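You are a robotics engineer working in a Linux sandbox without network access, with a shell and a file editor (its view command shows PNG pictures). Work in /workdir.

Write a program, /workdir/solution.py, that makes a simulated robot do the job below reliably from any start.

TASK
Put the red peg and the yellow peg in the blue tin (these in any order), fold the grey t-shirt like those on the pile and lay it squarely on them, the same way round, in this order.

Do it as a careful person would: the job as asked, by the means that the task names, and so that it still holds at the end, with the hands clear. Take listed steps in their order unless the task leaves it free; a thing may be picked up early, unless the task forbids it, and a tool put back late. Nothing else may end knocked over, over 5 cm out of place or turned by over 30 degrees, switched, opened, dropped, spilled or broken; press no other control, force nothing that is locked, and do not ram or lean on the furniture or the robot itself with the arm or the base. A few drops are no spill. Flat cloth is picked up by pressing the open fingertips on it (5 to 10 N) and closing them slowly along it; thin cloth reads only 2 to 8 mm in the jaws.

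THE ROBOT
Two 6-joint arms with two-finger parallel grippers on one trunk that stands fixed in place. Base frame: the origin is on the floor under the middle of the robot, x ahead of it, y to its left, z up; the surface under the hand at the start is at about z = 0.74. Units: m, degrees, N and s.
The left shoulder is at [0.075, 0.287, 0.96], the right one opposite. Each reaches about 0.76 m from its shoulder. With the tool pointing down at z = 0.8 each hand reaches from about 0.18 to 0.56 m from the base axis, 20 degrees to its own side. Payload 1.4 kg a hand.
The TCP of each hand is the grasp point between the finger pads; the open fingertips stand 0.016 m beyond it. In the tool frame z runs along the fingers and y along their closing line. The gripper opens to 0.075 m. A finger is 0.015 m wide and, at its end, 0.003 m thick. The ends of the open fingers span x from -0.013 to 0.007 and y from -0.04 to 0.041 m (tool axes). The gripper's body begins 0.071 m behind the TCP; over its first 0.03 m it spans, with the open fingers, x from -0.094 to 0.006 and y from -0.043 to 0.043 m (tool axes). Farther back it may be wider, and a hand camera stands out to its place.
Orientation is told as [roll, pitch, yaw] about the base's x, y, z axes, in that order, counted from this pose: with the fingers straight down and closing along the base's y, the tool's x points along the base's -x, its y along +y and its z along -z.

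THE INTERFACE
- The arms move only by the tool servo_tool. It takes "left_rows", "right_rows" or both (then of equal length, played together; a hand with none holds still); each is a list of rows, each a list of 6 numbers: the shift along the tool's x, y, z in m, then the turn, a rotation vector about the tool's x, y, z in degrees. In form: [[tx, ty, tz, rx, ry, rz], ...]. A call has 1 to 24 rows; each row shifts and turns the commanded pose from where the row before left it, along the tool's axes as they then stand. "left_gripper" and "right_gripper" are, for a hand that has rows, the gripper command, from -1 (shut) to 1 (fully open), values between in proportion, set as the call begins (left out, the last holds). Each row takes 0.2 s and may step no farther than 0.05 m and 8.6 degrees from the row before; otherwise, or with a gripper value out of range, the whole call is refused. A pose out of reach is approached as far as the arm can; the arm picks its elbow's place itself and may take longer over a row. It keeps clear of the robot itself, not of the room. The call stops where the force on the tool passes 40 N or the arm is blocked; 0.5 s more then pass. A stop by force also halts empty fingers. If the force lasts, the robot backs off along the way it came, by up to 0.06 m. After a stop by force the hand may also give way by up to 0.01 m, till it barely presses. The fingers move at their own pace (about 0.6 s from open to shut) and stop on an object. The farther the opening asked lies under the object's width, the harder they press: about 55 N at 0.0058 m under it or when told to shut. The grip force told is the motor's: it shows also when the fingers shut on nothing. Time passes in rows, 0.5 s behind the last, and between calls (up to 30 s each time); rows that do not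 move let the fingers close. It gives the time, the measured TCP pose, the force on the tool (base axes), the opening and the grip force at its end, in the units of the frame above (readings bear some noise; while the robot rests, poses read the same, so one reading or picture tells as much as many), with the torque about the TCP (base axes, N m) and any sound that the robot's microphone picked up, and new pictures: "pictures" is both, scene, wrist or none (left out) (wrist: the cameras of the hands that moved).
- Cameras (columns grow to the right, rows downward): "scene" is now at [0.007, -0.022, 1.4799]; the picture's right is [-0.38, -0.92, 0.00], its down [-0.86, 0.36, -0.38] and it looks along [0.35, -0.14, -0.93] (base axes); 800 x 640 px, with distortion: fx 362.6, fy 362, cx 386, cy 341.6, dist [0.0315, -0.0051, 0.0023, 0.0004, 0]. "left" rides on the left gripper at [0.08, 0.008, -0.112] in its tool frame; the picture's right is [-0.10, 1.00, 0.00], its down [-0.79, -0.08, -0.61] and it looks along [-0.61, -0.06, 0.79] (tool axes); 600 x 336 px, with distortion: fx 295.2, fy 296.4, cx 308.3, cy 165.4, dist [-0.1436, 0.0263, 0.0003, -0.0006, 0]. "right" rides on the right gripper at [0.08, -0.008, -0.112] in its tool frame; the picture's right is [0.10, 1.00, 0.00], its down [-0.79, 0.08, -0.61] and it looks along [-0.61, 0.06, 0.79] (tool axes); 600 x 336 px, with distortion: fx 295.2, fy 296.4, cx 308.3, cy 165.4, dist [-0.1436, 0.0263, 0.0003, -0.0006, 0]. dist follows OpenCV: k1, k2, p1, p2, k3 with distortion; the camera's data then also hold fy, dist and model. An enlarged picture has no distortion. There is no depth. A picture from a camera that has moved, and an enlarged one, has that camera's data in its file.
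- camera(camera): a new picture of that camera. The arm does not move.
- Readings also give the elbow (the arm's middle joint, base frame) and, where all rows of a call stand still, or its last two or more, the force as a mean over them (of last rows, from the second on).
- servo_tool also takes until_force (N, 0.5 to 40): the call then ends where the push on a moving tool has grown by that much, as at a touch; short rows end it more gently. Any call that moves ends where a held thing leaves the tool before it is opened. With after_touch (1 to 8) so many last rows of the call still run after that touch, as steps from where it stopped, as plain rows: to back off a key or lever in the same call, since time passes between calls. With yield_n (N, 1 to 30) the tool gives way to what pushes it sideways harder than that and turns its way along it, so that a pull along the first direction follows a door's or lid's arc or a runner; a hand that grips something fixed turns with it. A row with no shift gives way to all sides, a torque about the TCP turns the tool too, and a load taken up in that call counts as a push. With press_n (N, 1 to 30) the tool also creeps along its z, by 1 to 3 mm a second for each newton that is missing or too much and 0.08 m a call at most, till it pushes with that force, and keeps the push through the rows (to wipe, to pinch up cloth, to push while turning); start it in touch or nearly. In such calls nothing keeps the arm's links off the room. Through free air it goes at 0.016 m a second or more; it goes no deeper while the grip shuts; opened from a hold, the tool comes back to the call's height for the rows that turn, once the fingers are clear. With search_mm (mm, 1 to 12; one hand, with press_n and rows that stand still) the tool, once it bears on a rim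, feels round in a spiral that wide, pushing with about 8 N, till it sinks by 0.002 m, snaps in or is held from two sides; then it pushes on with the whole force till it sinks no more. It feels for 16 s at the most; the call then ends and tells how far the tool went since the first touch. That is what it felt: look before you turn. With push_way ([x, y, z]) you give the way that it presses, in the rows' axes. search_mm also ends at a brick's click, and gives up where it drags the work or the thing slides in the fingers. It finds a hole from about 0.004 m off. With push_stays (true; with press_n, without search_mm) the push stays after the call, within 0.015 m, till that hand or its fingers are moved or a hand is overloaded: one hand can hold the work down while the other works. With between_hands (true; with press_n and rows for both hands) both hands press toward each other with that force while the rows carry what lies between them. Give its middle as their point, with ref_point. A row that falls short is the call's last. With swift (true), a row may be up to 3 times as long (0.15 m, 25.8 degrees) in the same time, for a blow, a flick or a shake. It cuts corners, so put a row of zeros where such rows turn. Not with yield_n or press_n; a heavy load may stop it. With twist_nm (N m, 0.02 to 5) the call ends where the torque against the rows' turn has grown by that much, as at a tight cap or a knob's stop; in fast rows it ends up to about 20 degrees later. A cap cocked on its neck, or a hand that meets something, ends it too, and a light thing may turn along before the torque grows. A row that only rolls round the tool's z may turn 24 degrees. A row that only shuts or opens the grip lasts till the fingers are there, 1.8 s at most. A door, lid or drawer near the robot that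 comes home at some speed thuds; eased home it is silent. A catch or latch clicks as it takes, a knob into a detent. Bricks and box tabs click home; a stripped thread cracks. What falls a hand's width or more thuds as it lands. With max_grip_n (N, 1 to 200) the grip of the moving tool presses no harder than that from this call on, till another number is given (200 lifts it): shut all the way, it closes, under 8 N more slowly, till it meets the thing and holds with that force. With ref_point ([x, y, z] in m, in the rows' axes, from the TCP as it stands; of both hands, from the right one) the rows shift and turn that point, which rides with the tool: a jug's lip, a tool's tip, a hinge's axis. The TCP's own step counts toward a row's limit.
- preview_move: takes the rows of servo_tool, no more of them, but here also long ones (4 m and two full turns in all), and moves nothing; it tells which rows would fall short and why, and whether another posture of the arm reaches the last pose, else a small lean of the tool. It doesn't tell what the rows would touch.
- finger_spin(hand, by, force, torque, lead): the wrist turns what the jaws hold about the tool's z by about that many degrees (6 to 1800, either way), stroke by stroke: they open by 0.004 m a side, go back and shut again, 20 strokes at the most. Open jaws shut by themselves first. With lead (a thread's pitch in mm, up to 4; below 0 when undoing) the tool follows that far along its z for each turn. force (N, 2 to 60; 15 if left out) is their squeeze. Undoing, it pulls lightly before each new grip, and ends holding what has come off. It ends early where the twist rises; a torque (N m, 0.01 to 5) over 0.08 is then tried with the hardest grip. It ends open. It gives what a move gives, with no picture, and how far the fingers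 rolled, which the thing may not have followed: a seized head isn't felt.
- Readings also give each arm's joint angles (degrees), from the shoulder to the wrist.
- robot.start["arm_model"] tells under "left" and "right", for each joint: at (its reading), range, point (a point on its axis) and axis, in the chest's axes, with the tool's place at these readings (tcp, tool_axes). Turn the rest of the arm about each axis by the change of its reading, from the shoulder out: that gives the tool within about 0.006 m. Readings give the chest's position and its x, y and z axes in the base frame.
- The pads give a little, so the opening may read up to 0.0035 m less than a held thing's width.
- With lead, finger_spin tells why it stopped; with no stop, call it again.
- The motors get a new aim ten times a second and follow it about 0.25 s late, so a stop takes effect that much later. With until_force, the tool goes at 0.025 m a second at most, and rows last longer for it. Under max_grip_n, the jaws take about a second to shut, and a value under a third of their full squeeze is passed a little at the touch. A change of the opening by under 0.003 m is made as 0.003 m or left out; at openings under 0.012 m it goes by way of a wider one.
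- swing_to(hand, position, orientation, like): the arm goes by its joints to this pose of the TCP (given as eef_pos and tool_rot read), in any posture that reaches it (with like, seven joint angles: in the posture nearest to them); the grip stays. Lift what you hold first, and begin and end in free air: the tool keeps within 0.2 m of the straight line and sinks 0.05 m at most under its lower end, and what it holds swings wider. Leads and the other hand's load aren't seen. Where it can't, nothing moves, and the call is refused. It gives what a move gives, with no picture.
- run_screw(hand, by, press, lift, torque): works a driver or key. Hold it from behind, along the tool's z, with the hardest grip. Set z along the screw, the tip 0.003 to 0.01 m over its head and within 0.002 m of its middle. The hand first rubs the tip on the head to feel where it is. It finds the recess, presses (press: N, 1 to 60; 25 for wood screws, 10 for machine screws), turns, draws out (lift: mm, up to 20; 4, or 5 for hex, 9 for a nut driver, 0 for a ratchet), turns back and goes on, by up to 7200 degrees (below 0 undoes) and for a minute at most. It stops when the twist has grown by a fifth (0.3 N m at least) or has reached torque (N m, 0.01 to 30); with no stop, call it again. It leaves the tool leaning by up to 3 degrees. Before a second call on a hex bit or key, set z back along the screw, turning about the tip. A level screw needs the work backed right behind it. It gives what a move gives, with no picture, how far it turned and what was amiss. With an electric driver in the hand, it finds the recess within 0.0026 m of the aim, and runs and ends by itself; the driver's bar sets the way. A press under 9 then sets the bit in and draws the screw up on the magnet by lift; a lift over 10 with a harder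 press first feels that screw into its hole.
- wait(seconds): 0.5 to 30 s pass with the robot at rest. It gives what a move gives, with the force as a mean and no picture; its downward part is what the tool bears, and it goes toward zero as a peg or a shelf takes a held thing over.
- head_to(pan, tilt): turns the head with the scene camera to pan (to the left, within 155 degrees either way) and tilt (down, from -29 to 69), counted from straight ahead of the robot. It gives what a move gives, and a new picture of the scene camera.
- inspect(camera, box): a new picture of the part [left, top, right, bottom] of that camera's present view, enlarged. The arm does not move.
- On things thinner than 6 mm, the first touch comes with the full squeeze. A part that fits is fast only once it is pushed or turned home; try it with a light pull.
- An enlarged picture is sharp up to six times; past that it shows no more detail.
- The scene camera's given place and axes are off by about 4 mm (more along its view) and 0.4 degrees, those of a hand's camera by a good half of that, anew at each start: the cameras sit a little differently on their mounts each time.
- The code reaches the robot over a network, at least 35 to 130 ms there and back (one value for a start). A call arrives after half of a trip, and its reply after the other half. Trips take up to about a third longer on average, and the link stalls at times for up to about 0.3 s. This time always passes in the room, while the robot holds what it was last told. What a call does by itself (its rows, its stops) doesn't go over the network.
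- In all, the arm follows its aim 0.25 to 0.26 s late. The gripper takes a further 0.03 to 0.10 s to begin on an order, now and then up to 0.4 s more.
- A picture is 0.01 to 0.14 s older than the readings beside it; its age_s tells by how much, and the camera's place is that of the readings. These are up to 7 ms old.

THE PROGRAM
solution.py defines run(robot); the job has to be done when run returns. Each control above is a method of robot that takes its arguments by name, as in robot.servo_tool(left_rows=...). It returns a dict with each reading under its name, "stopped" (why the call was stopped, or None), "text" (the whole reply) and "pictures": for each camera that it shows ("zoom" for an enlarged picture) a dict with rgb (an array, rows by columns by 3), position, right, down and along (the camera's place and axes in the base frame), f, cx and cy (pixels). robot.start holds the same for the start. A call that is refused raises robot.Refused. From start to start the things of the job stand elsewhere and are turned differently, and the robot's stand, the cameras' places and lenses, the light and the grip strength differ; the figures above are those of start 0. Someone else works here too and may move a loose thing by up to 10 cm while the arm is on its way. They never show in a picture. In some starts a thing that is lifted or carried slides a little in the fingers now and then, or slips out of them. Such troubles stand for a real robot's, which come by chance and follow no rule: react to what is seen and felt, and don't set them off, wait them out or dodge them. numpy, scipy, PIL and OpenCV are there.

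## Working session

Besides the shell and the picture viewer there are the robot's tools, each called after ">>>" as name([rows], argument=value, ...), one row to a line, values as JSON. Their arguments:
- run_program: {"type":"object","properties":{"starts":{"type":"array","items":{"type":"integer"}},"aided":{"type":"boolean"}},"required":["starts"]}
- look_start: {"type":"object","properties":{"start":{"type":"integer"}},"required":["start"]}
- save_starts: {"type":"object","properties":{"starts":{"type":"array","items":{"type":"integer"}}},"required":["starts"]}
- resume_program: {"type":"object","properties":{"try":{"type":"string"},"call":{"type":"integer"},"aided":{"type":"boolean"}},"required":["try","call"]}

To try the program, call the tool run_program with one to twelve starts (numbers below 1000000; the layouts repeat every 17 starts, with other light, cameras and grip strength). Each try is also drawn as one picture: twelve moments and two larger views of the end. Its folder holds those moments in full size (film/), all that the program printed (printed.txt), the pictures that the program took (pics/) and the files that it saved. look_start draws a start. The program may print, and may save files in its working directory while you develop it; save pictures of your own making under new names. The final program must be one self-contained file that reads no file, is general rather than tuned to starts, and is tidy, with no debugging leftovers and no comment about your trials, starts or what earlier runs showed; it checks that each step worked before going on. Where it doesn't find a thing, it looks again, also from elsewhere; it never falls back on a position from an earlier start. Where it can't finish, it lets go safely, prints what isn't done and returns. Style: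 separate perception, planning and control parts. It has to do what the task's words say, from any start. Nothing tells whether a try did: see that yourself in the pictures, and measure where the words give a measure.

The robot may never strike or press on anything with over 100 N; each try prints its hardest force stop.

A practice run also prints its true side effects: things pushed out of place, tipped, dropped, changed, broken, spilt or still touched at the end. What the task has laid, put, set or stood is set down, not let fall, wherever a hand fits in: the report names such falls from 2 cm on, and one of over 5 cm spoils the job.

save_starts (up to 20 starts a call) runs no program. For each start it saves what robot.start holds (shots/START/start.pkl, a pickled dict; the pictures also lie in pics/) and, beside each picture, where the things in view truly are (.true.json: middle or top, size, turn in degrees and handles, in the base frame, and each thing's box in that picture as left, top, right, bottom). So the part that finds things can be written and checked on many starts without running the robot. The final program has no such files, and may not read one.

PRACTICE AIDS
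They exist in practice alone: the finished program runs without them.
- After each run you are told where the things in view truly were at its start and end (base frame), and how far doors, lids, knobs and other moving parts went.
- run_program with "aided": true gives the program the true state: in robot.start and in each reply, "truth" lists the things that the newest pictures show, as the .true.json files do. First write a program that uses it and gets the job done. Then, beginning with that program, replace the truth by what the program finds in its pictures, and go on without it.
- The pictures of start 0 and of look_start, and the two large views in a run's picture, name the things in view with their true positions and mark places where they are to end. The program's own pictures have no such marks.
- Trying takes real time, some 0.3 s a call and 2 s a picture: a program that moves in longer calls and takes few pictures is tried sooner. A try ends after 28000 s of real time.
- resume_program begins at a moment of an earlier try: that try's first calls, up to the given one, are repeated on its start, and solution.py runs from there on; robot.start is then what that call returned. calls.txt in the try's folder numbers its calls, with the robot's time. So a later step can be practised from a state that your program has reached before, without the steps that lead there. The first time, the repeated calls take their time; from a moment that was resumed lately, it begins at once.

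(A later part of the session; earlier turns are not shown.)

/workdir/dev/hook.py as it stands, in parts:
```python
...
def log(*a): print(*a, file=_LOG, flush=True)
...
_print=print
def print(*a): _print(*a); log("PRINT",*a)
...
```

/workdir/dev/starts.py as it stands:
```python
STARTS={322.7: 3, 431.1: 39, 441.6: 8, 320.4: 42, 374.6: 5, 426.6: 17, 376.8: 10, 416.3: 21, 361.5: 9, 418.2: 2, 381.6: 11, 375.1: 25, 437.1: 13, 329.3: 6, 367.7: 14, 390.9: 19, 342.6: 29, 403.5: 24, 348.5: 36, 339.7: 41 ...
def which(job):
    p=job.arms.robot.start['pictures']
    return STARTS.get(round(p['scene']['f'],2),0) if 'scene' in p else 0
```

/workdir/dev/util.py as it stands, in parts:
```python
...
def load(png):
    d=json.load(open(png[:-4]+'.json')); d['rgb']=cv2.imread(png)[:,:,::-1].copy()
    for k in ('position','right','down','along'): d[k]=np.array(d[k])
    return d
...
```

```bash
cd /workdir && cat dev/cfg.py dev/hook.py dev/dry.py dev/mk.sh; ls dev; ls runs | tail -30
```

```text
TRACE="find_flat_shirt find_half_folded_shirt find_lifted_shirt find_held_fold dragged_spots pinched_spots find_bundle find_pile find_hem plan_work_place tin_from_hand peg_in_hand"
WATCH=("grey t-shirt","folded grey t-shirt")
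STEPS=range(8)
V={}
import dataclasses
def SETUP(job):
    s=which(job); k=[0,7,12,22,2,8, 17,24,39,36,4,5].index(s)//6
    V.update(margin=np.array([0.004,0.01]))
    way=[((0,1,0.6),(0.5,1.3,1),(0.9,0.75,1),(1,0,1)),((0,1,0.5),(0.8,1.6,1),(0.95,0.9,1),(1,0,1))][k]
    for side in SIDE: SIDE_HOLDS[side][OTHER[side]]=dataclasses.replace(SIDE_HOLDS[side][OTHER[side]],way_over=way)
    log("variant",k)
def FINISH(job): job.eyes.close_up(job.bundle.origin,0.28)
def plain(v):
    if isinstance(v,dict): return {k:plain(x) for k,x in v.items()}
    if isinstance(v,Frame): return (*np.round(v.origin,4).tolist(),round(float(v.yaw),2))
    if isinstance(v,Pose): return (*np.round(v.tip,4).tolist(),*np.round(v.angles,1).tolist())
    if isinstance(v,np.ndarray): return np.round(v,4).tolist()
    if isinstance(v,(tuple,list)): return [plain(x) for x in v]
    if isinstance(v,np.floating): return float(v)
    return v
def PEEK(job,name,place,radius,info):
    job.eyes.close_up(place,radius); n=job.arms.robot.n
    log("PEEK",repr(dict(name=name,call=n,**plain(info),pose={h:plain(job.arms.pose(h)) for h in SIDE},w={h:job.arms.opening(h) for h in SIDE})))
    if name in("arc","onpile"):
        for h in SIDE:
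            if job.arms.holds(h): job.arms.look(h)


# ---------------------------------------------------------------- DEV HOOK
import pickle, traceback, time as _time
np.set_printoptions(precision=4, suppress=True, linewidth=220)
_LOG = open("log.txt", "w")
def log(*a): print(*a, file=_LOG, flush=True)
def short(v):
    if isinstance(v, Box): return f"Box({v.origin},{v.yaw:.1f},{v.size})"
    if isinstance(v, Frame): return f"Frame({v.origin},{v.yaw:.1f})"
    if isinstance(v, Outline): return f"Outline(area {v.area:.4f})"
    if isinstance(v, Pose): return f"Pose({v.tip},{np.round(v.angles)})"
    if isinstance(v, tuple): return "(" + ", ".join(map(short, v)) + ")"
    return str(v)
def traced(name):
    f = globals()[name]
    def g(*a, **k):
        r = f(*a, **k); log(f"   > {name}: {short(r)}"); return r
    globals()[name] = g
for _n in TRACE.split(): traced(_n)
_print=print
def print(*a): _print(*a); log("PRINT",*a)
_follow=Arms.follow
def follow(self,paths,*a,**k):
    try: return _follow(self,paths,*a,**k)
    finally: log("      d",*[f"{h[0]}{np.round(1000*(self.pose(h).tip-p[-1].tip))}" for h,p in paths.items()])
Arms.follow=follow
_rf=robust_fit
def robust_fit(m,g,sp,sc):
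    r=_rf(m,g,sp,sc)
    if len(r)==6 and sc[0]==50: log("   > fit",np.round(r[:3]*1000),np.round(r[3:],1),len(m(r)),np.mean(np.abs(m(r))<4).round(2))
    return r
class Proxy:
    def __init__(s, r): s.r = r; s.start = r.start; s.Refused = r.Refused; s.n = 0; s.truth = None; s.pics = []
    def __getattr__(s, name):
        def call(**k):
            r = getattr(s.r, name)(**k); s.n += 1
            o = f"{s.n:3d} {r.get('clock', 0):6.1f} {name[:5]}"
            if name == "servo_tool":
                for h in SIDE:
                    if h + "_rows" in k:
                        a = tool_axes(r[h + "_tool_rot"][2], -r[h + "_tool_rot"][1], r[h + "_tool_rot"][0])
                        p = Pose(np.array(r[h + "_eef_pos"]) + tip_offset(a), a)
                        o += f" {h[0]}{len(k[h + '_rows'])} {np.round(p.tip, 3)} {np.round(p.angles)} F{np.round(r[h + '_ft_force'])} w{r[h + '_grip_width'] * 1000:.1f} g{r[h + '_grasp_force']:.0f}"
                if "press_n" in k: o += " P"
            for c in r.get("pictures", {}): o += " pic:" + c
            log(o, r.get("stopped") or "")
            for l in r["text"].split("\n"):
                if l and not l.startswith(("left_", "right_", "clock", "chest", "head", "left joints", "right joints", "stops so", "stopped in")) and name == "servo_tool": log("      !", l[:250])
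            if r.get("truth") and ("scene" in r["pictures"] or "zoom" in r["pictures"]):
                t = [(t["name"], t.get("own_corners"), t.get("neck"), t.get("top_z"), t.get("corners"), t.get("centre")) if t["name"] == "grey t-shirt" else (t["name"], t.get("centre", t.get("top")), t["yaw"], t.get("tilt")) for t in r["truth"] if t["name"] in WATCH]
                if t != s.truth and t: log("      T", *t)
                s.truth = t
            return r
        return call
def run(robot):
    robot = Proxy(robot); job = Job(robot)
    SETUP(job)
    for i, (name, step) in enumerate(job.steps()):
        if i not in STEPS: continue
        log(f"== {i} {name}; after call {robot.n}; tin={short(job.tin)} shirt={short(job.shirt)} bundle={short(job.bundle)} pile={short(job.pile)}")
        try:
            if not job.attempt(name,step): print("GAVE UP",name); break
        except Exception:
            log(traceback.format_exc()); print("CRASH", traceback.format_exc()[-600:]); break
    log(f"== end; after call {robot.n}; tin={short(job.tin)} shirt={short(job.shirt)} bundle={short(job.bundle)} pile={short(job.pile)}")
    try: job.make_safe() if any(job.arms.opening(h)<0.02 for h in SIDE) else job.arms.park(); FINISH(job)
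    except Exception as e: print('END',e)
# dry run of the cloth steps with a perfect fake robot and made-up outlines
import sys,pickle,glob; sys.path.insert(0,'/workdir/dev')
for f in sorted(glob.glob('/workdir/src/[1-5]_*.py')): exec(open(f).read())
exec(open('/workdir/dev/cfg.py').read())
np.set_printoptions(precision=3,suppress=True,linewidth=200)
S=int(sys.argv[1]); which=lambda job:S
class Fake:
    class Refused(Exception): pass
    def __init__(s):
        s.p={h:[PARKED[h].tcp,PARKED[h].axes] for h in SIDE}; s.w={h:0.075 for h in SIDE}; s.start=s.rep()
    def rep(s):
        r=dict(stopped=None,text='',pictures={})
        for h,(t,a) in s.p.items():
            r[h+'_eef_pos']=t; r[h+'_tool_rot']=Rotation.from_matrix(a@TOOL_DOWN).as_euler('xyz',degrees=True); r[h+'_grip_width']=s.w[h]; r[h+'_ft_force']=[0,0,0]; r[h+'_grasp_force']=10
        return r
    def servo_tool(s,**k):
        for h in SIDE:
            if h+'_gripper' in k: s.w[h]=max(0.0035,(k[h+'_gripper']+1)/2*0.075)
            for row in k.get(h+'_rows',[]):
                t,a=s.p[h]; s.p[h]=[t+a@row[:3],a@Rotation.from_rotvec(row[3:],degrees=True).as_matrix()]
        return s.rep()
def dense(poly,z=0.745):
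    c=np.linspace(poly,np.roll(poly,-1,axis=0),60,endpoint=False).transpose(1,0,2).reshape(-1,2); return Outline(c,c,z)
log=print; PEEK=lambda *a:None; job=Job(Fake()); SETUP(job)
find_lifted_shirt=lambda p,place,*a:place; find_held_fold=lambda p,s,side,f:(s,f[side]+0.006); hand_error=lambda *a:None; find_hem=lambda *a:None
job.arms.look=lambda h:None; job.eyes.close_up=lambda *a:None
_f=Arms.follow
def follow(self,paths,**k):
    if len(next(iter(paths.values())))in range(2,9) and 'turn' not in k or 'press_n' in k:
        for h,p in paths.items(): print('  ',h[0],*[f"{np.round(q.tip,2)}{tuple(q.angles.round().astype(int).tolist())}{'!%d'%shortfall(h,q.tcp,q.axes) if shortfall(h,q.tcp,q.axes)>1 else ''}" for q in p])
    _f(self,paths,**k)
Arms.follow=follow
yc=float(sys.argv[2]); x0=float(sys.argv[3])
job.tin=Box(np.array([0.688,yc+0.31]),0,TIN_INSIDE)
_pi=Arms.pinch
def pi(self,h,p,*a,**k):
    print('   PINCH',h[0],p.tip,p.angles.round(),shortfall(h,p.tcp,p.axes).round(1)); return _pi(self,h,p,*a,**k)
Arms.pinch=pi
_pa=Arms.push_along
def pa(self,paths,*a,**k):
    if len(paths)==1 and job.bundle.size[0]>0.4:
        p=paths['right']; job.bundle=Box(job.bundle.origin+(p[-1].tip-p[0].tip)[:2],job.bundle.yaw,job.bundle.size)
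    _pa(self,paths,*a,**k)
Arms.push_along=pa
def survey(name,finder,place=None,radius=0):
    job.arms.park()
    if name=='flat shirt': f=Frame(np.array([x0,yc]),0.); return f,dense(f.to_base(shirt_polygon()))
    if name=='half-folded shirt': return job.shirt,dense(job.shirt.to_base(shirt_polygon([0.1,0.107]))),np.array([0.1,0.107])
    if name=='folded shirt':
        b=job.bundle
        if b.size[0]>0.4:
            half=np.vstack([(0,0.1),(0.468,0.107),HALF_SHIRT[6:]]); return b,dense(b.to_base(np.vstack([half,half[-2::-1]*[1,-1]])-[NECK/2,0]))
        return b,dense(b.polygon)
    if name=='pile': b=Box(np.array([0.357,yc-0.37]),-10.,FOLDED_SIZE); return b,dense(b.polygon)
job.survey=survey
for i,(n,st) in enumerate(job.steps()):
    if i>=2 and i in eval(sys.argv[4] if len(sys.argv)>4 else 'range(20)'): print('==',n); st()
cd /workdir
if [ "$1" = final ]; then cat src/[1-5]_*.py > solution.py; else cat src/[1-5]_*.py dev/starts.py dev/cfg.py dev/hook.py > solution.py; fi
python -m py_compile solution.py
cal.py
cal2.py
cal3.py
cfg.py
cfg_flip.py
dry.py
exp.py
exp_b.py
fitarm.py
fitmap.py
hang.py
heights.py
holds.py
hook.py
kin0.py
lib.py
list.py
mid.py
mk.sh
mkstarts.py
parts.py
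pinches.py
score.py
seq.py
show.py
stages.py
starts.py
sub.py
surv.py
t1.py
t2.py
t3.py
t4.py
t5.py
t6.py
t7.py
tins.py
topv.py
util.py
widths.py
039_start36
039_start38
039_start39
039_start4
039_start5
039_start7
040_start0
040_start12
040_start17
040_start2
040_start22
040_start24
040_start36
040_start39
040_start4
040_start5
040_start7
040_start8
041_start0
041_start12
041_start17
041_start2
041_start22
041_start24
041_start36
041_start39
041_start4
041_start5
041_start7
041_start8
```

```bash
cd /workdir && sed -i 's/dense(f.to_base(shirt_polygon()))/dense(f.to_base(shirt_polygon({})))/; s/shirt_polygon(\[0.1,0.107\])/shirt_polygon({"left":[0.1,0.107]})/' dev/dry.py && sh dev/mk.sh && python dev/dry.py 24 -0.23 0.184
```

```text
variant 1
== fold the shirt's left side in
   PINCH r [ 0.212 -0.057  0.74 ] [ -0. -25.  -2.] 0.0
   r [ 0.21 -0.06  0.74](0, -25, -2)
   PINCH l [0.555 0.038 0.74 ] [-18.  22.  -2.] 0.0
   l [0.55 0.04 0.74](-18, 22, -2)
   l [ 0.55 -0.01  0.86](-14, 30, 0) [0.58 0.06 0.86](-9, 28, 0) [0.6  0.13 0.86](-5, 28, 0)
   r [ 0.21 -0.07  0.78](2, -20, 10) [ 0.24 -0.01  0.78](3, -15, 20) [0.26 0.05 0.78](5, -10, 30)
   l [0.6  0.01 0.86](-11, 37, 0) [ 0.6  -0.05  0.85](-17, 42, -4) [ 0.6 -0.1  0.8](-24, 47, -4) [ 0.6  -0.12  0.77](-30, 50, 0)
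   r [0.26 0.01 0.79](5, -11, 34) [ 0.26 -0.03  0.82](5, -12, 38) [ 0.26 -0.04  0.79](5, -12, 38) [ 0.26 -0.04  0.76](5, -12, 38)
   r [ 0.26 -0.05  0.77](5, -12, 38) [ 0.26 -0.05  0.76](5, -12, 38)
   l [ 0.6  -0.13  0.77](-30, 50, 0) [ 0.6  -0.13  0.77](-30, 50, 0)!3
   r [ 0.26 -0.06  0.77](5, -12, 38) [ 0.26 -0.07  0.76](5, -12, 38)
   l [ 0.6  -0.14  0.77](-30, 54, 0) [ 0.6  -0.14  0.77](-30, 54, 0)
   l [ 0.59 -0.17  0.77](-30, 54, 0)!9 [ 0.6  -0.17  0.83](-30, 60, -4)
   r [ 0.26 -0.08  0.77](5, -12, 38) [ 0.26 -0.08  0.83](5, -12, 38)
== fold its right side in
   PINCH l [ 0.258 -0.273  0.74 ] [-70.  45.   2.] 0.0
   l [ 0.26 -0.27  0.74](-70, 45, 2)
   PINCH r [ 0.601 -0.368  0.74 ] [18. 22.  2.] 0.0
   r [ 0.6  -0.37  0.74](18, 22, 2)
   r [ 0.6  -0.32  0.86](14, 24, 0) [ 0.6  -0.34  0.86](9, 26, 0) [ 0.59 -0.36  0.86](5, 28, 0)
   l [ 0.26 -0.26  0.78](-60, 45, -9) [ 0.26 -0.28  0.78](-50, 43, -18) [ 0.27 -0.29  0.78](-40, 35, -31)
   r [ 0.59 -0.24  0.86](11, 31, 0) [ 0.59 -0.18  0.84](18, 34, 0) [ 0.59 -0.13  0.8 ](24, 37, 0) [ 0.59 -0.12  0.77](30, 40, 0)
   l [ 0.27 -0.24  0.8 ](-18, 10, -41) [ 0.27 -0.19  0.84](-5, -6, -35) [ 0.27 -0.18  0.8 ](0, -8, -39) [ 0.27 -0.18  0.76](0, -8, -39)
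   l [ 0.27 -0.17  0.77](0, -8, -39) [ 0.27 -0.17  0.76](0, -8, -39)
   r [ 0.59 -0.11  0.77](30, 40, 0) [ 0.59 -0.1   0.77](30, 40, 0)
   l [ 0.27 -0.16  0.77](0, -8, -39) [ 0.27 -0.16  0.76](0, -8, -39)
   r [ 0.59 -0.1   0.77](30, 40, 0) [ 0.59 -0.09  0.77](30, 40, 0)
   r [ 0.59 -0.06  0.77](30, 40, 0) [ 0.59 -0.06  0.83](30, 40, 0)
   l [ 0.27 -0.14  0.77](0, -8, -39) [ 0.27 -0.14  0.83](0, -8, -39)
== fold its shoulders over
   r [ 0.34 -0.13  0.75](0, -10, 0)
   r [ 0.24 -0.13  0.75](0, -10, 0)
   r [ 0.24 -0.13  0.76](0, -10, 0) [ 0.24 -0.13  0.82](0, -10, 0)
   PINCH l [ 0.59  -0.039  0.748] [-68.  43.  -3.] 3.2
   l [ 0.59 -0.04  0.75](-68, 43, -3)!3
   PINCH r [ 0.59  -0.221  0.748] [73. 25.  3.] 5.0
   r [ 0.59 -0.22  0.75](73, 25, 3)!5
   l [ 0.58 -0.04  0.79](-70, 37, 5) [ 0.59 -0.04  0.88](-65, 39, 9) [ 0.6  -0.04  0.96](-70, 48, 16)
   r [ 0.58 -0.22  0.79](70, 33, -1) [ 0.59 -0.22  0.88](70, 31, -5) [ 0.6  -0.22  0.96](70, 32, -12)
   l [ 0.53 -0.04  0.93](-70, 34, 8) [ 0.46 -0.04  0.89](-75, 29, 11) [ 0.4  -0.04  0.84](-80, 28, 13) [ 0.35 -0.04  0.79](-85, 26, 15) [ 0.33 -0.04  0.76](-90, 25, 18)
   r [ 0.53 -0.22  0.93](70, 30, -8) [ 0.46 -0.22  0.89](75, 29, -11) [ 0.4  -0.22  0.84](80, 28, -13) [ 0.35 -0.22  0.79](85, 26, -15) [ 0.33 -0.22  0.76](90, 25, -18)
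   l [ 0.29 -0.04  0.76](-90, 25, 18) [ 0.29 -0.04  0.82](-90, 25, 18)
   r [ 0.29 -0.22  0.76](90, 25, -18) [ 0.29 -0.22  0.82](90, 25, -18)
== turn it round
   l [ 0.48 -0.06  0.76](-81, 18, 4)
   r [ 0.33 -0.2   0.76](-27, 10, 0)
   l [ 0.46 -0.01  0.76](-60, 10, 0) [0.43 0.01 0.76](-38, 10, 0) [0.39 0.03 0.76](-17, 10, 0) [0.36 0.03 0.76](4, 10, 0)
   r [ 0.37 -0.21  0.76](-5, 10, 0) [ 0.41 -0.2   0.76](16, 10, 0) [ 0.46 -0.18  0.76](37, 10, 0) [ 0.5  -0.15  0.76](58, 10, 0)
   l [0.36 0.03 0.76](4, 10, 0) [0.36 0.03 0.82](4, 10, 0)
   r [ 0.5  -0.15  0.76](58, 10, 0) [ 0.5  -0.15  0.82](58, 10, 0)
   l [0.51 0.01 0.76](-76, 12, 4)
   r [ 0.35 -0.13  0.76](-22, 10, 0)
   l [0.48 0.04 0.76](-55, 10, 0) [0.44 0.05 0.76](-34, 10, 0) [0.4  0.05 0.76](-13, 10, 0) [0.36 0.03 0.76](9, 10, 0)
   r [ 0.38 -0.16  0.76](-1, 10, 0) [ 0.42 -0.17  0.76](21, 10, 0) [ 0.46 -0.17  0.76](42, 10, 0) [ 0.5  -0.15  0.76](63, 10, 0)
   l [0.36 0.03 0.76](9, 10, 0) [0.36 0.03 0.82](9, 10, 0)
   r [ 0.5  -0.15  0.76](63, 10, 0) [ 0.5  -0.15  0.82](63, 10, 0)
== bring it beside the pile
   r [ 0.43 -0.06  0.76](-12, 28, 0)
   r [ 0.61 -0.17  0.76](-12, 28, 0) [ 0.65 -0.43  0.76](-12, 30, 0)
   r [ 0.65 -0.43  0.77](-12, 30, 0) [ 0.65 -0.43  0.83](-12, 32, 0)
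== lay it on the pile
   PINCH r [ 0.518 -0.501  0.748] [-59.  10.   9.] 0.0
   r [ 0.52 -0.5   0.75](-59, 10, 9)
   r [ 0.5  -0.51  0.8 ](-59, 13, 7) [ 0.43 -0.56  0.84](-59, 16, 7) [ 0.34 -0.61  0.87](-59, 19, 8) [ 0.26 -0.66  0.87](-59, 22, 8) [ 0.25 -0.67  0.8 ](-59, 25, 8)
   r [ 0.23 -0.67  0.81](-59, 25, 8) [ 0.23 -0.67  0.87](-59, 25, 8)
```

>>> run_program(starts=[0,7,12,22,2,8,17,24,39,36,4,5], aided=true)

```text
start 0: the program crashed; ended at 0 s after 0 calls; force stops 0; side effects: none; picture: runs/042_start0/film.png
truly, at the start (base frame, m): red peg middle [0.343, 0.074, 0.748], turned -112.0 degrees; peg tin top [0.628, 0.171, 0.744], turned -102.0 degrees; yellow peg middle [0.43, 0.079, 0.748], turned -90.0 degrees; grey t-shirt middle [0.444, -0.18, 0.742], its own corners (two of the hem, then the upper outer ends) [[0.184, -0.362, 0.742], [0.184, 0.002, 0.743], [0.571, 0.095, 0.743], [0.571, -0.455, 0.743]], the middle of its top edge [0.668, -0.18, 0.742], 100% lying open; hessian middle [0.332, 0.334, 0.759], its own corners [[0.314, 0.443, 0.743], [0.346, 0.346, 0.743], [0.417, 0.236, 0.743], [0.229, 0.319, 0.743]], 35% lying open; folded grey t-shirt middle [0.317, -0.538, 0.771], turned -91.0 degrees
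truly, at the end (base frame, m): red peg middle [0.343, 0.074, 0.748], turned -112.0 degrees; peg tin top [0.628, 0.171, 0.744], turned -102.0 degrees; yellow peg middle [0.43, 0.079, 0.748], turned -90.0 degrees; grey t-shirt middle [0.444, -0.18, 0.742], its own corners (two of the hem, then the upper outer ends) [[0.184, -0.362, 0.742], [0.184, 0.002, 0.743], [0.571, 0.095, 0.743], [0.571, -0.455, 0.743]], the middle of its top edge [0.668, -0.18, 0.742], 100% lying open; hessian middle [0.332, 0.334, 0.759], its own corners [[0.314, 0.443, 0.743], [0.346, 0.346, 0.743], [0.417, 0.236, 0.743], [0.229, 0.319, 0.743]], 35% lying open; folded grey t-shirt middle [0.317, -0.538, 0.771], turned -91.0 degrees
Traceback (most recent call last):
  File "solution.py", line 1704, in run
    SETUP(job)
    ~~~~~^^^^^
  File "solution.py", line 1631, in SETUP
    log("variant",k)
    ~~~^^^^^^^^^^^^^
  File "solution.py", line 1653, in log
    def log(*a): print(*a, file=_LOG, flush=True)
                 ~~~~~^^^^^^^^^^^^^^^^^^^^^^^^^^^
TypeError: print() got an unexpected keyword argument 'file'

start 7: the program crashed; ended at 0 s after 0 calls; force stops 0; side effects: none; picture: runs/042_start7/film.png
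truly, at the start (base frame, m): red peg middle [0.335, 0.014, 0.748], turned -121.0 degrees; peg tin top [0.688, 0.079, 0.744], turned -115.0 degrees; yellow peg middle [0.402, 0.022, 0.748], turned -86.0 degrees; grey t-shirt middle [0.444, -0.23, 0.742], its own corners (two of the hem, then the upper outer ends) [[0.184, -0.412, 0.742], [0.184, -0.048, 0.743], [0.571, 0.045, 0.743], [0.571, -0.505, 0.743]], the middle of its top edge [0.668, -0.23, 0.742], 100% lying open; long fence middle [0.495, 0.585, 0.759], turned -90.0 degrees; hessian middle [0.332, 0.284, 0.759], its own corners [[0.314, 0.393, 0.743], [0.346, 0.296, 0.743], [0.417, 0.186, 0.743], [0.229, 0.269, 0.743]], 35% lying open; long fence middle [0.545, 0.585, 0.758], turned -90.0 degrees; short fence middle [0.53, 0.32, 0.758], turned -90.0 degrees; short fence middle [0.58, 0.32, 0.758], turned -90.0 degrees; casting frame leaflet middle [0.734, 0.505, 0.873], turned -90.0 degrees; folded grey t-shirt middle [0.359, -0.607, 0.771], turned -99.0 degrees; folded grey t-shirt middle [0.367, -0.623, 0.75], turned -101.0 degrees
truly, at the end (base frame, m): red peg middle [0.335, 0.014, 0.748], turned -121.0 degrees; peg tin top [0.688, 0.079, 0.744], turned -115.0 degrees; yellow peg middle [0.402, 0.022, 0.748], turned -86.0 degrees; grey t-shirt middle [0.444, -0.23, 0.742], its own corners (two of the hem, then the upper outer ends) [[0.184, -0.412, 0.742], [0.184, -0.048, 0.743], [0.571, 0.045, 0.743], [0.571, -0.505, 0.743]], the middle of its top edge [0.668, -0.23, 0.742], 100% lying open; long fence middle [0.495, 0.585, 0.759], turned -90.0 degrees; hessian middle [0.332, 0.284, 0.759], its own corners [[0.314, 0.393, 0.743], [0.346, 0.296, 0.743], [0.417, 0.186, 0.743], [0.229, 0.269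, 0.743]], 35% lying open; long fence middle [0.545, 0.585, 0.758], turned -90.0 degrees; short fence middle [0.53, 0.32, 0.758], turned -90.0 degrees; short fence middle [0.58, 0.32, 0.758], turned -90.0 degrees; casting frame leaflet middle [0.734, 0.505, 0.873], turned -90.0 degrees; folded grey t-shirt middle [0.359, -0.607, 0.771], turned -99.0 degrees; folded grey t-shirt middle [0.367, -0.623, 0.75], turned -101.0 degrees
Traceback (most recent call last):
  File "solution.py", line 1704, in run
    SETUP(job)
    ~~~~~^^^^^
  File "solution.py", line 1631, in SETUP
    log("variant",k)
    ~~~^^^^^^^^^^^^^
  File "solution.py", line 1653, in log
    def log(*a): print(*a, file=_LOG, flush=True)
                 ~~~~~^^^^^^^^^^^^^^^^^^^^^^^^^^^
TypeError: print() got an unexpected keyword argument 'file'

start 12: the program crashed; ended at 0 s after 0 calls; force stops 0; side effects: none; picture: runs/042_start12/film.png
truly, at the start (base frame, m): red peg middle [0.316, 0.176, 0.748], turned -164.0 degrees; peg tin top [0.668, 0.206, 0.744], turned -114.0 degrees; yellow peg middle [0.539, 0.223, 0.748], turned -51.0 degrees; grey t-shirt middle [0.444, -0.13, 0.742], its own corners (two of the hem, then the upper outer ends) [[0.184, -0.312, 0.742], [0.184, 0.052, 0.743], [0.571, 0.145, 0.743], [0.571, -0.405, 0.743]], the middle of its top edge [0.668, -0.13, 0.742], 100% lying open; hessian middle [0.332, 0.384, 0.759], its own corners [[0.314, 0.493, 0.743], [0.346, 0.396, 0.743], [0.417, 0.286, 0.743], [0.229, 0.369, 0.743]], 35% lying open; long fence middle [0.495, 0.685, 0.759], turned -90.0 degrees; long fence middle [0.545, 0.685, 0.758], turned -90.0 degrees; short fence middle [0.53, 0.42, 0.758], turned -90.0 degrees; short fence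 middle [0.58, 0.42, 0.758], turned -90.0 degrees
truly, at the end (base frame, m): red peg middle [0.316, 0.176, 0.748], turned -164.0 degrees; peg tin top [0.668, 0.206, 0.744], turned -114.0 degrees; yellow peg middle [0.539, 0.223, 0.748], turned -51.0 degrees; grey t-shirt middle [0.444, -0.13, 0.742], its own corners (two of the hem, then the upper outer ends) [[0.184, -0.312, 0.742], [0.184, 0.052, 0.743], [0.571, 0.145, 0.743], [0.571, -0.405, 0.743]], the middle of its top edge [0.668, -0.13, 0.742], 100% lying open; hessian middle [0.332, 0.384, 0.759], its own corners [[0.314, 0.493, 0.743], [0.346, 0.396, 0.743], [0.417, 0.286, 0.743], [0.229, 0.369, 0.743]], 35% lying open; long fence middle [0.495, 0.685, 0.759], turned -90.0 degrees; long fence middle [0.545, 0.685, 0.758], turned -90.0 degrees; short fence middle [0.53, 0.42, 0.758], turned -90.0 degrees; short fence middle [0.58, 0.42, 0.758], turned -90.0 degrees
Traceback (most recent call last):
  File "solution.py", line 1704, in run
    SETUP(job)
    ~~~~~^^^^^
  File "solution.py", line 1631, in SETUP
    log("variant",k)
    ~~~^^^^^^^^^^^^^
  File "solution.py", line 1653, in log
    def log(*a): print(*a, file=_LOG, flush=True)
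                 ~~~~~^^^^^^^^^^^^^^^^^^^^^^^^^^^
TypeError: print() got an unexpected keyword argument 'file'

start 22: the program crashed; ended at 0 s after 0 calls; force stops 0; side effects: none; picture: runs/042_start22/film.png
truly, at the start (base frame, m): red peg middle [0.237, 0.036, 0.748], turned -25.0 degrees; peg tin top [0.586, 0.18, 0.744], turned -97.0 degrees; yellow peg middle [0.376, 0.063, 0.748], turned -90.0 degrees; grey t-shirt middle [0.444, -0.18, 0.742], its own corners (two of the hem, then the upper outer ends) [[0.184, -0.362, 0.742], [0.184, 0.002, 0.743], [0.571, 0.095, 0.743], [0.571, -0.455, 0.743]], the middle of its top edge [0.668, -0.18, 0.742], 100% lying open; hessian middle [0.332, 0.334, 0.759], its own corners [[0.314, 0.443, 0.743], [0.346, 0.346, 0.743], [0.417, 0.236, 0.743], [0.229, 0.319, 0.743]], 35% lying open; blue tin middle [0.586, 0.18, 0.757], turned -97.0 degrees; short fence middle [0.53, 0.37, 0.758], turned -90.0 degrees; short fence middle [0.58, 0.37, 0.758], turned -90.0 degrees; folded grey t-shirt middle [0.39, -0.578, 0.771], turned -89.0 degrees; folded grey t-shirt middle [0.4, -0.586, 0.75], turned -92.0 degrees
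truly, at the end (base frame, m): red peg middle [0.237, 0.036, 0.748], turned -25.0 degrees; peg tin top [0.586, 0.18, 0.744], turned -97.0 degrees; yellow peg middle [0.376, 0.063, 0.748], turned -90.0 degrees; grey t-shirt middle [0.444, -0.18, 0.742], its own corners (two of the hem, then the upper outer ends) [[0.184, -0.362, 0.742], [0.184, 0.002, 0.743], [0.571, 0.095, 0.743], [0.571, -0.455, 0.743]], the middle of its top edge [0.668, -0.18, 0.742], 100% lying open; hessian middle [0.332, 0.334, 0.759], its own corners [[0.314, 0.443, 0.743], [0.346, 0.346, 0.743], [0.417, 0.236, 0.743], [0.229, 0.319, 0.743]], 35% lying open; blue tin middle [0.586, 0.18, 0.757], turned -97.0 degrees; short fence middle [0.53, 0.37, 0.758], turned -90.0 degrees; short fence middle [0.58, 0.37, 0.758], turned -90.0 degrees; folded grey t-shirt middle [0.39, -0.578, 0.771], turned -89.0 degrees; folded grey t-shirt middle [0.4, -0.586, 0.75], turned -92.0 degrees
Traceback (most recent call last):
  File "solution.py", line 1704, in run
    SETUP(job)
    ~~~~~^^^^^
  File "solution.py", line 1631, in SETUP
    log("variant",k)
    ~~~^^^^^^^^^^^^^
  File "solution.py", line 1653, in log
    def log(*a): print(*a, file=_LOG, flush=True)
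                 ~~~~~^^^^^^^^^^^^^^^^^^^^^^^^^^^
TypeError: print() got an unexpected keyword argument 'file'

start 2: the program crashed; ended at 0 s after 0 calls; force stops 0; side effects: none; picture: runs/042_start2/film.png
truly, at the start (base frame, m): red peg middle [0.373, 0.106, 0.748], turned -114.0 degrees; peg tin top [0.744, 0.129, 0.744], turned -102.0 degrees; yellow peg middle [0.466, 0.129, 0.748], turned -73.0 degrees; grey t-shirt middle [0.494, -0.13, 0.742], its own corners (two of the hem, then the upper outer ends) [[0.234, -0.312, 0.742], [0.234, 0.052, 0.743], [0.621, 0.145, 0.743], [0.621, -0.405, 0.743]], the middle of its top edge [0.718, -0.13, 0.742], 100% lying open; hessian middle [0.382, 0.384, 0.759], its own corners [[0.364, 0.493, 0.743], [0.396, 0.396, 0.743], [0.467, 0.286, 0.743], [0.279, 0.369, 0.743]], 35% lying open; folded grey t-shirt middle [0.404, -0.501, 0.771], turned -93.0 degrees
truly, at the end (base frame, m): red peg middle [0.373, 0.106, 0.748], turned -114.0 degrees; peg tin top [0.744, 0.129, 0.744], turned -102.0 degrees; yellow peg middle [0.466, 0.129, 0.748], turned -73.0 degrees; grey t-shirt middle [0.494, -0.13, 0.742], its own corners (two of the hem, then the upper outer ends) [[0.234, -0.312, 0.742], [0.234, 0.052, 0.743], [0.621, 0.145, 0.743], [0.621, -0.405, 0.743]], the middle of its top edge [0.718, -0.13, 0.742], 100% lying open; hessian middle [0.382, 0.384, 0.759], its own corners [[0.364, 0.493, 0.743], [0.396, 0.396, 0.743], [0.467, 0.286, 0.743], [0.279, 0.369, 0.743]], 35% lying open; folded grey t-shirt middle [0.404, -0.501, 0.771], turned -93.0 degrees
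Traceback (most recent call last):
  File "solution.py", line 1704, in run
    SETUP(job)
    ~~~~~^^^^^
  File "solution.py", line 1631, in SETUP
    log("variant",k)
    ~~~^^^^^^^^^^^^^
  File "solution.py", line 1653, in log
    def log(*a): print(*a, file=_LOG, flush=True)
                 ~~~~~^^^^^^^^^^^^^^^^^^^^^^^^^^^
TypeError: print() got an unexpected keyword argument 'file'

start 8: the program crashed; ended at 0 s after 0 calls; force stops 0; side effects: none; picture: runs/042_start8/film.png
truly, at the start (base frame, m): red peg middle [0.429, 0.123, 0.748], turned -99.0 degrees; peg tin top [0.797, 0.155, 0.744], turned -57.0 degrees; yellow peg middle [0.501, 0.135, 0.748], turned -89.0 degrees; grey t-shirt middle [0.544, -0.13, 0.742], its own corners (two of the hem, then the upper outer ends) [[0.284, -0.312, 0.742], [0.284, 0.052, 0.743], [0.671, 0.145, 0.743], [0.671, -0.405, 0.743]], the middle of its top edge [0.768, -0.13, 0.742], 100% lying open; hessian middle [0.432, 0.384, 0.759], its own corners [[0.414, 0.493, 0.743], [0.446, 0.396, 0.743], [0.517, 0.286, 0.743], [0.329, 0.369, 0.743]], 35% lying open
truly, at the end (base frame, m): red peg middle [0.429, 0.123, 0.748], turned -99.0 degrees; peg tin top [0.797, 0.155, 0.744], turned -57.0 degrees; yellow peg middle [0.501, 0.135, 0.748], turned -89.0 degrees; grey t-shirt middle [0.544, -0.13, 0.742], its own corners (two of the hem, then the upper outer ends) [[0.284, -0.312, 0.742], [0.284, 0.052, 0.743], [0.671, 0.145, 0.743], [0.671, -0.405, 0.743]], the middle of its top edge [0.768, -0.13, 0.742], 100% lying open; hessian middle [0.432, 0.384, 0.759], its own corners [[0.414, 0.493, 0.743], [0.446, 0.396, 0.743], [0.517, 0.286, 0.743], [0.329, 0.369, 0.743]], 35% lying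 open
Traceback (most recent call last):
  File "solution.py", line 1704, in run
    SETUP(job)
    ~~~~~^^^^^
  File "solution.py", line 1631, in SETUP
    log("variant",k)
    ~~~^^^^^^^^^^^^^
  File "solution.py", line 1653, in log
    def log(*a): print(*a, file=_LOG, flush=True)
                 ~~~~~^^^^^^^^^^^^^^^^^^^^^^^^^^^
TypeError: print() got an unexpected keyword argument 'file'

start 17: the program crashed; ended at 0 s after 0 calls; force stops 0; side effects: none; picture: runs/042_start17/film.png
truly, at the start (base frame, m): red peg middle [0.343, 0.074, 0.748], turned -112.0 degrees; peg tin top [0.628, 0.171, 0.744], turned -102.0 degrees; yellow peg middle [0.43, 0.079, 0.748], turned -90.0 degrees; grey t-shirt middle [0.444, -0.18, 0.742], its own corners (two of the hem, then the upper outer ends) [[0.184, -0.362, 0.742], [0.184, 0.002, 0.743], [0.571, 0.095, 0.743], [0.571, -0.455, 0.743]], the middle of its top edge [0.668, -0.18, 0.742], 100% lying open; hessian middle [0.332, 0.334, 0.759], its own corners [[0.314, 0.443, 0.743], [0.346, 0.346, 0.743], [0.417, 0.236, 0.743], [0.229, 0.319, 0.743]], 35% lying open; blue tin middle [0.628, 0.171, 0.757], turned -102.0 degrees; short fence middle [0.53, 0.37, 0.758], turned -90.0 degrees; short fence middle [0.58, 0.37, 0.758], turned -90.0 degrees; folded grey t-shirt middle [0.317, -0.538, 0.771], turned -91.0 degrees
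truly, at the end (base frame, m): red peg middle [0.343, 0.074, 0.748], turned -112.0 degrees; peg tin top [0.628, 0.171, 0.744], turned -102.0 degrees; yellow peg middle [0.43, 0.079, 0.748], turned -90.0 degrees; grey t-shirt middle [0.444, -0.18, 0.742], its own corners (two of the hem, then the upper outer ends) [[0.184, -0.362, 0.742], [0.184, 0.002, 0.743], [0.571, 0.095, 0.743], [0.571, -0.455, 0.743]], the middle of its top edge [0.668, -0.18, 0.742], 100% lying open; hessian middle [0.332, 0.334, 0.759], its own corners [[0.314, 0.443, 0.743], [0.346, 0.346, 0.743], [0.417, 0.236, 0.743], [0.229, 0.319, 0.743]], 35% lying open; blue tin middle [0.628, 0.171, 0.757], turned -102.0 degrees; short fence middle [0.53, 0.37, 0.758], turned -90.0 degrees; short fence middle [0.58, 0.37, 0.758], turned -90.0 degrees; folded grey t-shirt middle [0.317, -0.538, 0.771], turned -91.0 degrees
Traceback (most recent call last):
  File "solution.py", line 1704, in run
    SETUP(job)
    ~~~~~^^^^^
  File "solution.py", line 1631, in SETUP
    log("variant",k)
    ~~~^^^^^^^^^^^^^
  File "solution.py", line 1653, in log
    def log(*a): print(*a, file=_LOG, flush=True)
                 ~~~~~^^^^^^^^^^^^^^^^^^^^^^^^^^^
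TypeError: print() got an unexpected keyword argument 'file'

start 24: the program crashed; ended at 0 s after 0 calls; force stops 0; side effects: none; picture: runs/042_start24/film.png
truly, at the start (base frame, m): red peg middle [0.335, 0.014, 0.748], turned -121.0 degrees; peg tin top [0.688, 0.079, 0.744], turned -115.0 degrees; yellow peg middle [0.402, 0.022, 0.748], turned -86.0 degrees; grey t-shirt middle [0.444, -0.23, 0.742], its own corners (two of the hem, then the upper outer ends) [[0.184, -0.412, 0.742], [0.184, -0.048, 0.743], [0.571, 0.045, 0.743], [0.571, -0.505, 0.743]], the middle of its top edge [0.668, -0.23, 0.742], 100% lying open; long fence middle [0.495, 0.585, 0.759], turned -90.0 degrees; hessian middle [0.332, 0.284, 0.759], its own corners [[0.314, 0.393, 0.743], [0.346, 0.296, 0.743], [0.417, 0.186, 0.743], [0.229, 0.269, 0.743]], 35% lying open; long fence middle [0.545, 0.585, 0.758], turned -90.0 degrees; short fence middle [0.53, 0.32, 0.758], turned -90.0 degrees; short fence middle [0.58, 0.32, 0.758], turned -90.0 degrees; casting frame leaflet middle [0.734, 0.505, 0.873], turned -90.0 degrees
truly, at the end (base frame, m): red peg middle [0.335, 0.014, 0.748], turned -121.0 degrees; peg tin top [0.688, 0.079, 0.744], turned -115.0 degrees; yellow peg middle [0.402, 0.022, 0.748], turned -86.0 degrees; grey t-shirt middle [0.444, -0.23, 0.742], its own corners (two of the hem, then the upper outer ends) [[0.184, -0.412, 0.742], [0.184, -0.048, 0.743], [0.571, 0.045, 0.743], [0.571, -0.505, 0.743]], the middle of its top edge [0.668, -0.23, 0.742], 100% lying open; long fence middle [0.495, 0.585, 0.759], turned -90.0 degrees; hessian middle [0.332, 0.284, 0.759], its own corners [[0.314, 0.393, 0.743], [0.346, 0.296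, 0.743], [0.417, 0.186, 0.743], [0.229, 0.269, 0.743]], 35% lying open; long fence middle [0.545, 0.585, 0.758], turned -90.0 degrees; short fence middle [0.53, 0.32, 0.758], turned -90.0 degrees; short fence middle [0.58, 0.32, 0.758], turned -90.0 degrees; casting frame leaflet middle [0.734, 0.505, 0.873], turned -90.0 degrees
Traceback (most recent call last):
  File "solution.py", line 1704, in run
    SETUP(job)
    ~~~~~^^^^^
  File "solution.py", line 1631, in SETUP
    log("variant",k)
    ~~~^^^^^^^^^^^^^
  File "solution.py", line 1653, in log
    def log(*a): print(*a, file=_LOG, flush=True)
                 ~~~~~^^^^^^^^^^^^^^^^^^^^^^^^^^^
TypeError: print() got an unexpected keyword argument 'file'

start 39: the program crashed; ended at 0 s after 0 calls; force stops 0; side effects: none; picture: runs/042_start39/film.png
truly, at the start (base frame, m): red peg middle [0.237, 0.036, 0.748], turned -25.0 degrees; peg tin top [0.586, 0.18, 0.744], turned -97.0 degrees; yellow peg middle [0.376, 0.063, 0.748], turned -90.0 degrees; grey t-shirt middle [0.444, -0.18, 0.742], its own corners (two of the hem, then the upper outer ends) [[0.184, -0.362, 0.742], [0.184, 0.002, 0.743], [0.571, 0.095, 0.743], [0.571, -0.455, 0.743]], the middle of its top edge [0.668, -0.18, 0.742], 100% lying open; hessian middle [0.332, 0.334, 0.759], its own corners [[0.314, 0.443, 0.743], [0.346, 0.346, 0.743], [0.417, 0.236, 0.743], [0.229, 0.319, 0.743]], 35% lying open; blue tin middle [0.586, 0.18, 0.757], turned -97.0 degrees; short fence middle [0.53, 0.37, 0.758], turned -90.0 degrees; short fence middle [0.58, 0.37, 0.758], turned -90.0 degrees
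truly, at the end (base frame, m): red peg middle [0.237, 0.036, 0.748], turned -25.0 degrees; peg tin top [0.586, 0.18, 0.744], turned -97.0 degrees; yellow peg middle [0.376, 0.063, 0.748], turned -90.0 degrees; grey t-shirt middle [0.444, -0.18, 0.742], its own corners (two of the hem, then the upper outer ends) [[0.184, -0.362, 0.742], [0.184, 0.002, 0.743], [0.571, 0.095, 0.743], [0.571, -0.455, 0.743]], the middle of its top edge [0.668, -0.18, 0.742], 100% lying open; hessian middle [0.332, 0.334, 0.759], its own corners [[0.314, 0.443, 0.743], [0.346, 0.346, 0.743], [0.417, 0.236, 0.743], [0.229, 0.319, 0.743]], 35% lying open; blue tin middle [0.586, 0.18, 0.757], turned -97.0 degrees; short fence middle [0.53, 0.37, 0.758], turned -90.0 degrees; short fence middle [0.58, 0.37, 0.758], turned -90.0 degrees
Traceback (most recent call last):
  File "solution.py", line 1704, in run
    SETUP(job)
    ~~~~~^^^^^
  File "solution.py", line 1631, in SETUP
    log("variant",k)
    ~~~^^^^^^^^^^^^^
  File "solution.py", line 1653, in log
    def log(*a): print(*a, file=_LOG, flush=True)
                 ~~~~~^^^^^^^^^^^^^^^^^^^^^^^^^^^
TypeError: print() got an unexpected keyword argument 'file'

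start 36: the program crashed; ended at 0 s after 0 calls; force stops 0; side effects: none; picture: runs/042_start36/film.png
truly, at the start (base frame, m): red peg middle [0.373, 0.106, 0.748], turned -114.0 degrees; peg tin top [0.744, 0.129, 0.744], turned -102.0 degrees; yellow peg middle [0.466, 0.129, 0.748], turned -73.0 degrees; grey t-shirt middle [0.494, -0.13, 0.742], its own corners (two of the hem, then the upper outer ends) [[0.234, -0.312, 0.742], [0.234, 0.052, 0.743], [0.621, 0.145, 0.743], [0.621, -0.405, 0.743]], the middle of its top edge [0.718, -0.13, 0.742], 100% lying open; hessian middle [0.382, 0.384, 0.759], its own corners [[0.364, 0.493, 0.743], [0.396, 0.396, 0.743], [0.467, 0.286, 0.743], [0.279, 0.369, 0.743]], 35% lying open; short fence middle [0.58, 0.42, 0.758], turned -90.0 degrees; folded grey t-shirt middle [0.404, -0.501, 0.771], turned -93.0 degrees; folded grey t-shirt middle [0.413, -0.512, 0.75], turned -96.0 degrees; long fence middle [0.545, 0.685, 0.759], turned -90.0 degrees
truly, at the end (base frame, m): red peg middle [0.373, 0.106, 0.748], turned -114.0 degrees; peg tin top [0.744, 0.129, 0.744], turned -102.0 degrees; yellow peg middle [0.466, 0.129, 0.748], turned -73.0 degrees; grey t-shirt middle [0.494, -0.13, 0.742], its own corners (two of the hem, then the upper outer ends) [[0.234, -0.312, 0.742], [0.234, 0.052, 0.743], [0.621, 0.145, 0.743], [0.621, -0.405, 0.743]], the middle of its top edge [0.718, -0.13, 0.742], 100% lying open; hessian middle [0.382, 0.384, 0.759], its own corners [[0.364, 0.493, 0.743], [0.396, 0.396, 0.743], [0.467, 0.286, 0.743], [0.279, 0.369, 0.743]], 35% lying open; short fence middle [0.58, 0.42, 0.758], turned -90.0 degrees; folded grey t-shirt middle [0.404, -0.501, 0.771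], turned -93.0 degrees; folded grey t-shirt middle [0.413, -0.512, 0.75], turned -96.0 degrees; long fence middle [0.545, 0.685, 0.759], turned -90.0 degrees
Traceback (most recent call last):
  File "solution.py", line 1704, in run
    SETUP(job)
    ~~~~~^^^^^
  File "solution.py", line 1631, in SETUP
    log("variant",k)
    ~~~^^^^^^^^^^^^^
  File "solution.py", line 1653, in log
    def log(*a): print(*a, file=_LOG, flush=True)
                 ~~~~~^^^^^^^^^^^^^^^^^^^^^^^^^^^
TypeError: print() got an unexpected keyword argument 'file'

start 4: the program crashed; ended at 0 s after 0 calls; force stops 0; side effects: none; picture: runs/042_start4/film.png
truly, at the start (base frame, m): red peg middle [0.332, 0.068, 0.748], turned -30.0 degrees; peg tin top [0.622, 0.171, 0.744], turned -95.0 degrees; yellow peg middle [0.44, 0.09, 0.748], turned -89.0 degrees; grey t-shirt middle [0.444, -0.18, 0.742], its own corners (two of the hem, then the upper outer ends) [[0.184, -0.362, 0.742], [0.184, 0.002, 0.743], [0.571, 0.095, 0.743], [0.571, -0.455, 0.743]], the middle of its top edge [0.668, -0.18, 0.742], 100% lying open; hessian middle [0.332, 0.334, 0.759], its own corners [[0.314, 0.443, 0.743], [0.346, 0.346, 0.743], [0.417, 0.236, 0.743], [0.229, 0.319, 0.743]], 35% lying open; blue tin middle [0.622, 0.171, 0.757], turned -95.0 degrees; short fence middle [0.53, 0.37, 0.758], turned -90.0 degrees; short fence middle [0.58, 0.37, 0.758], turned -90.0 degrees
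truly, at the end (base frame, m): red peg middle [0.332, 0.068, 0.748], turned -30.0 degrees; peg tin top [0.622, 0.171, 0.744], turned -95.0 degrees; yellow peg middle [0.44, 0.09, 0.748], turned -89.0 degrees; grey t-shirt middle [0.444, -0.18, 0.742], its own corners (two of the hem, then the upper outer ends) [[0.184, -0.362, 0.742], [0.184, 0.002, 0.743], [0.571, 0.095, 0.743], [0.571, -0.455, 0.743]], the middle of its top edge [0.668, -0.18, 0.742], 100% lying open; hessian middle [0.332, 0.334, 0.759], its own corners [[0.314, 0.443, 0.743], [0.346, 0.346, 0.743], [0.417, 0.236, 0.743], [0.229, 0.319, 0.743]], 35% lying open; blue tin middle [0.622, 0.171, 0.757], turned -95.0 degrees; short fence middle [0.53, 0.37, 0.758], turned -90.0 degrees; short fence middle [0.58, 0.37, 0.758], turned -90.0 degrees
Traceback (most recent call last):
  File "solution.py", line 1704, in run
    SETUP(job)
    ~~~~~^^^^^
  File "solution.py", line 1631, in SETUP
    log("variant",k)
    ~~~^^^^^^^^^^^^^
  File "solution.py", line 1653, in log
    def log(*a): print(*a, file=_LOG, flush=True)
                 ~~~~~^^^^^^^^^^^^^^^^^^^^^^^^^^^
TypeError: print() got an unexpected keyword argument 'file'

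start 5: the program crashed; ended at 0 s after 0 calls; force stops 0; side effects: none; picture: runs/042_start5/film.png
truly, at the start (base frame, m): red peg middle [0.237, 0.036, 0.748], turned -25.0 degrees; peg tin top [0.586, 0.18, 0.744], turned -97.0 degrees; yellow peg middle [0.376, 0.063, 0.748], turned -90.0 degrees; grey t-shirt middle [0.444, -0.18, 0.742], its own corners (two of the hem, then the upper outer ends) [[0.184, -0.362, 0.742], [0.184, 0.002, 0.743], [0.571, 0.095, 0.743], [0.571, -0.455, 0.743]], the middle of its top edge [0.668, -0.18, 0.742], 100% lying open; hessian middle [0.332, 0.334, 0.759], its own corners [[0.314, 0.443, 0.743], [0.346, 0.346, 0.743], [0.417, 0.236, 0.743], [0.229, 0.319, 0.743]], 35% lying open; blue tin middle [0.586, 0.18, 0.757], turned -97.0 degrees; short fence middle [0.53, 0.37, 0.758], turned -90.0 degrees; short fence middle [0.58, 0.37, 0.758], turned -90.0 degrees; folded grey t-shirt middle [0.39, -0.578, 0.771], turned -89.0 degrees
truly, at the end (base frame, m): red peg middle [0.237, 0.036, 0.748], turned -25.0 degrees; peg tin top [0.586, 0.18, 0.744], turned -97.0 degrees; yellow peg middle [0.376, 0.063, 0.748], turned -90.0 degrees; grey t-shirt middle [0.444, -0.18, 0.742], its own corners (two of the hem, then the upper outer ends) [[0.184, -0.362, 0.742], [0.184, 0.002, 0.743], [0.571, 0.095, 0.743], [0.571, -0.455, 0.743]], the middle of its top edge [0.668, -0.18, 0.742], 100% lying open; hessian middle [0.332, 0.334, 0.759], its own corners [[0.314, 0.443, 0.743], [0.346, 0.346, 0.743], [0.417, 0.236, 0.743], [0.229, 0.319, 0.743]], 35% lying open; blue tin middle [0.586, 0.18, 0.757], turned -97.0 degrees; short fence middle [0.53, 0.37, 0.758], turned -90.0 degrees; short fence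 middle [0.58, 0.37, 0.758], turned -90.0 degrees; folded grey t-shirt middle [0.39, -0.578, 0.771], turned -89.0 degrees
Traceback (most recent call last):
  File "solution.py", line 1704, in run
    SETUP(job)
    ~~~~~^^^^^
  File "solution.py", line 1631, in SETUP
    log("variant",k)
    ~~~^^^^^^^^^^^^^
  File "solution.py", line 1653, in log
    def log(*a): print(*a, file=_LOG, flush=True)
                 ~~~~~^^^^^^^^^^^^^^^^^^^^^^^^^^^
TypeError: print() got an unexpected keyword argument 'file'
```

```bash
cd /workdir && python - <<'E'
s=open('dev/hook.py').read()
s=s.replace("def log(*a): print(*a, file=_LOG, flush=True)","_print=print\ndef log(*a): _print(*a, file=_LOG, flush=True)").replace("_print=print\ndef print(*a)","def print(*a)")
open('dev/hook.py','w').write(s)
E
cat > dev/smoke.py <<'E'
# runs solution.py against a stub robot whose first call ends the test
import runpy,pickle,sys,os,tempfile
S=sys.argv[1] if len(sys.argv)>1 else '0'
start=pickle.load(open(f'/workdir/shots/{S}/start.pkl','rb'))
os.chdir(tempfile.mkdtemp())
class Done(BaseException): pass
class R:
    class Refused(Exception): pass
    def __init__(s): s.start=start
    def __getattr__(s,n):
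        def f(**k): raise Done(n)
        return f
try: runpy.run_path('/workdir/solution.py')['run'](R())
except Done as e: print('smoke ok',e)
E
sh dev/mk.sh && python dev/smoke.py 7 && python -m pyflakes solution.py 2>&1 | head; rm -rf runs/042_*
```

```text
smoke ok servo_tool
python3.13: No module named pyflakes
```

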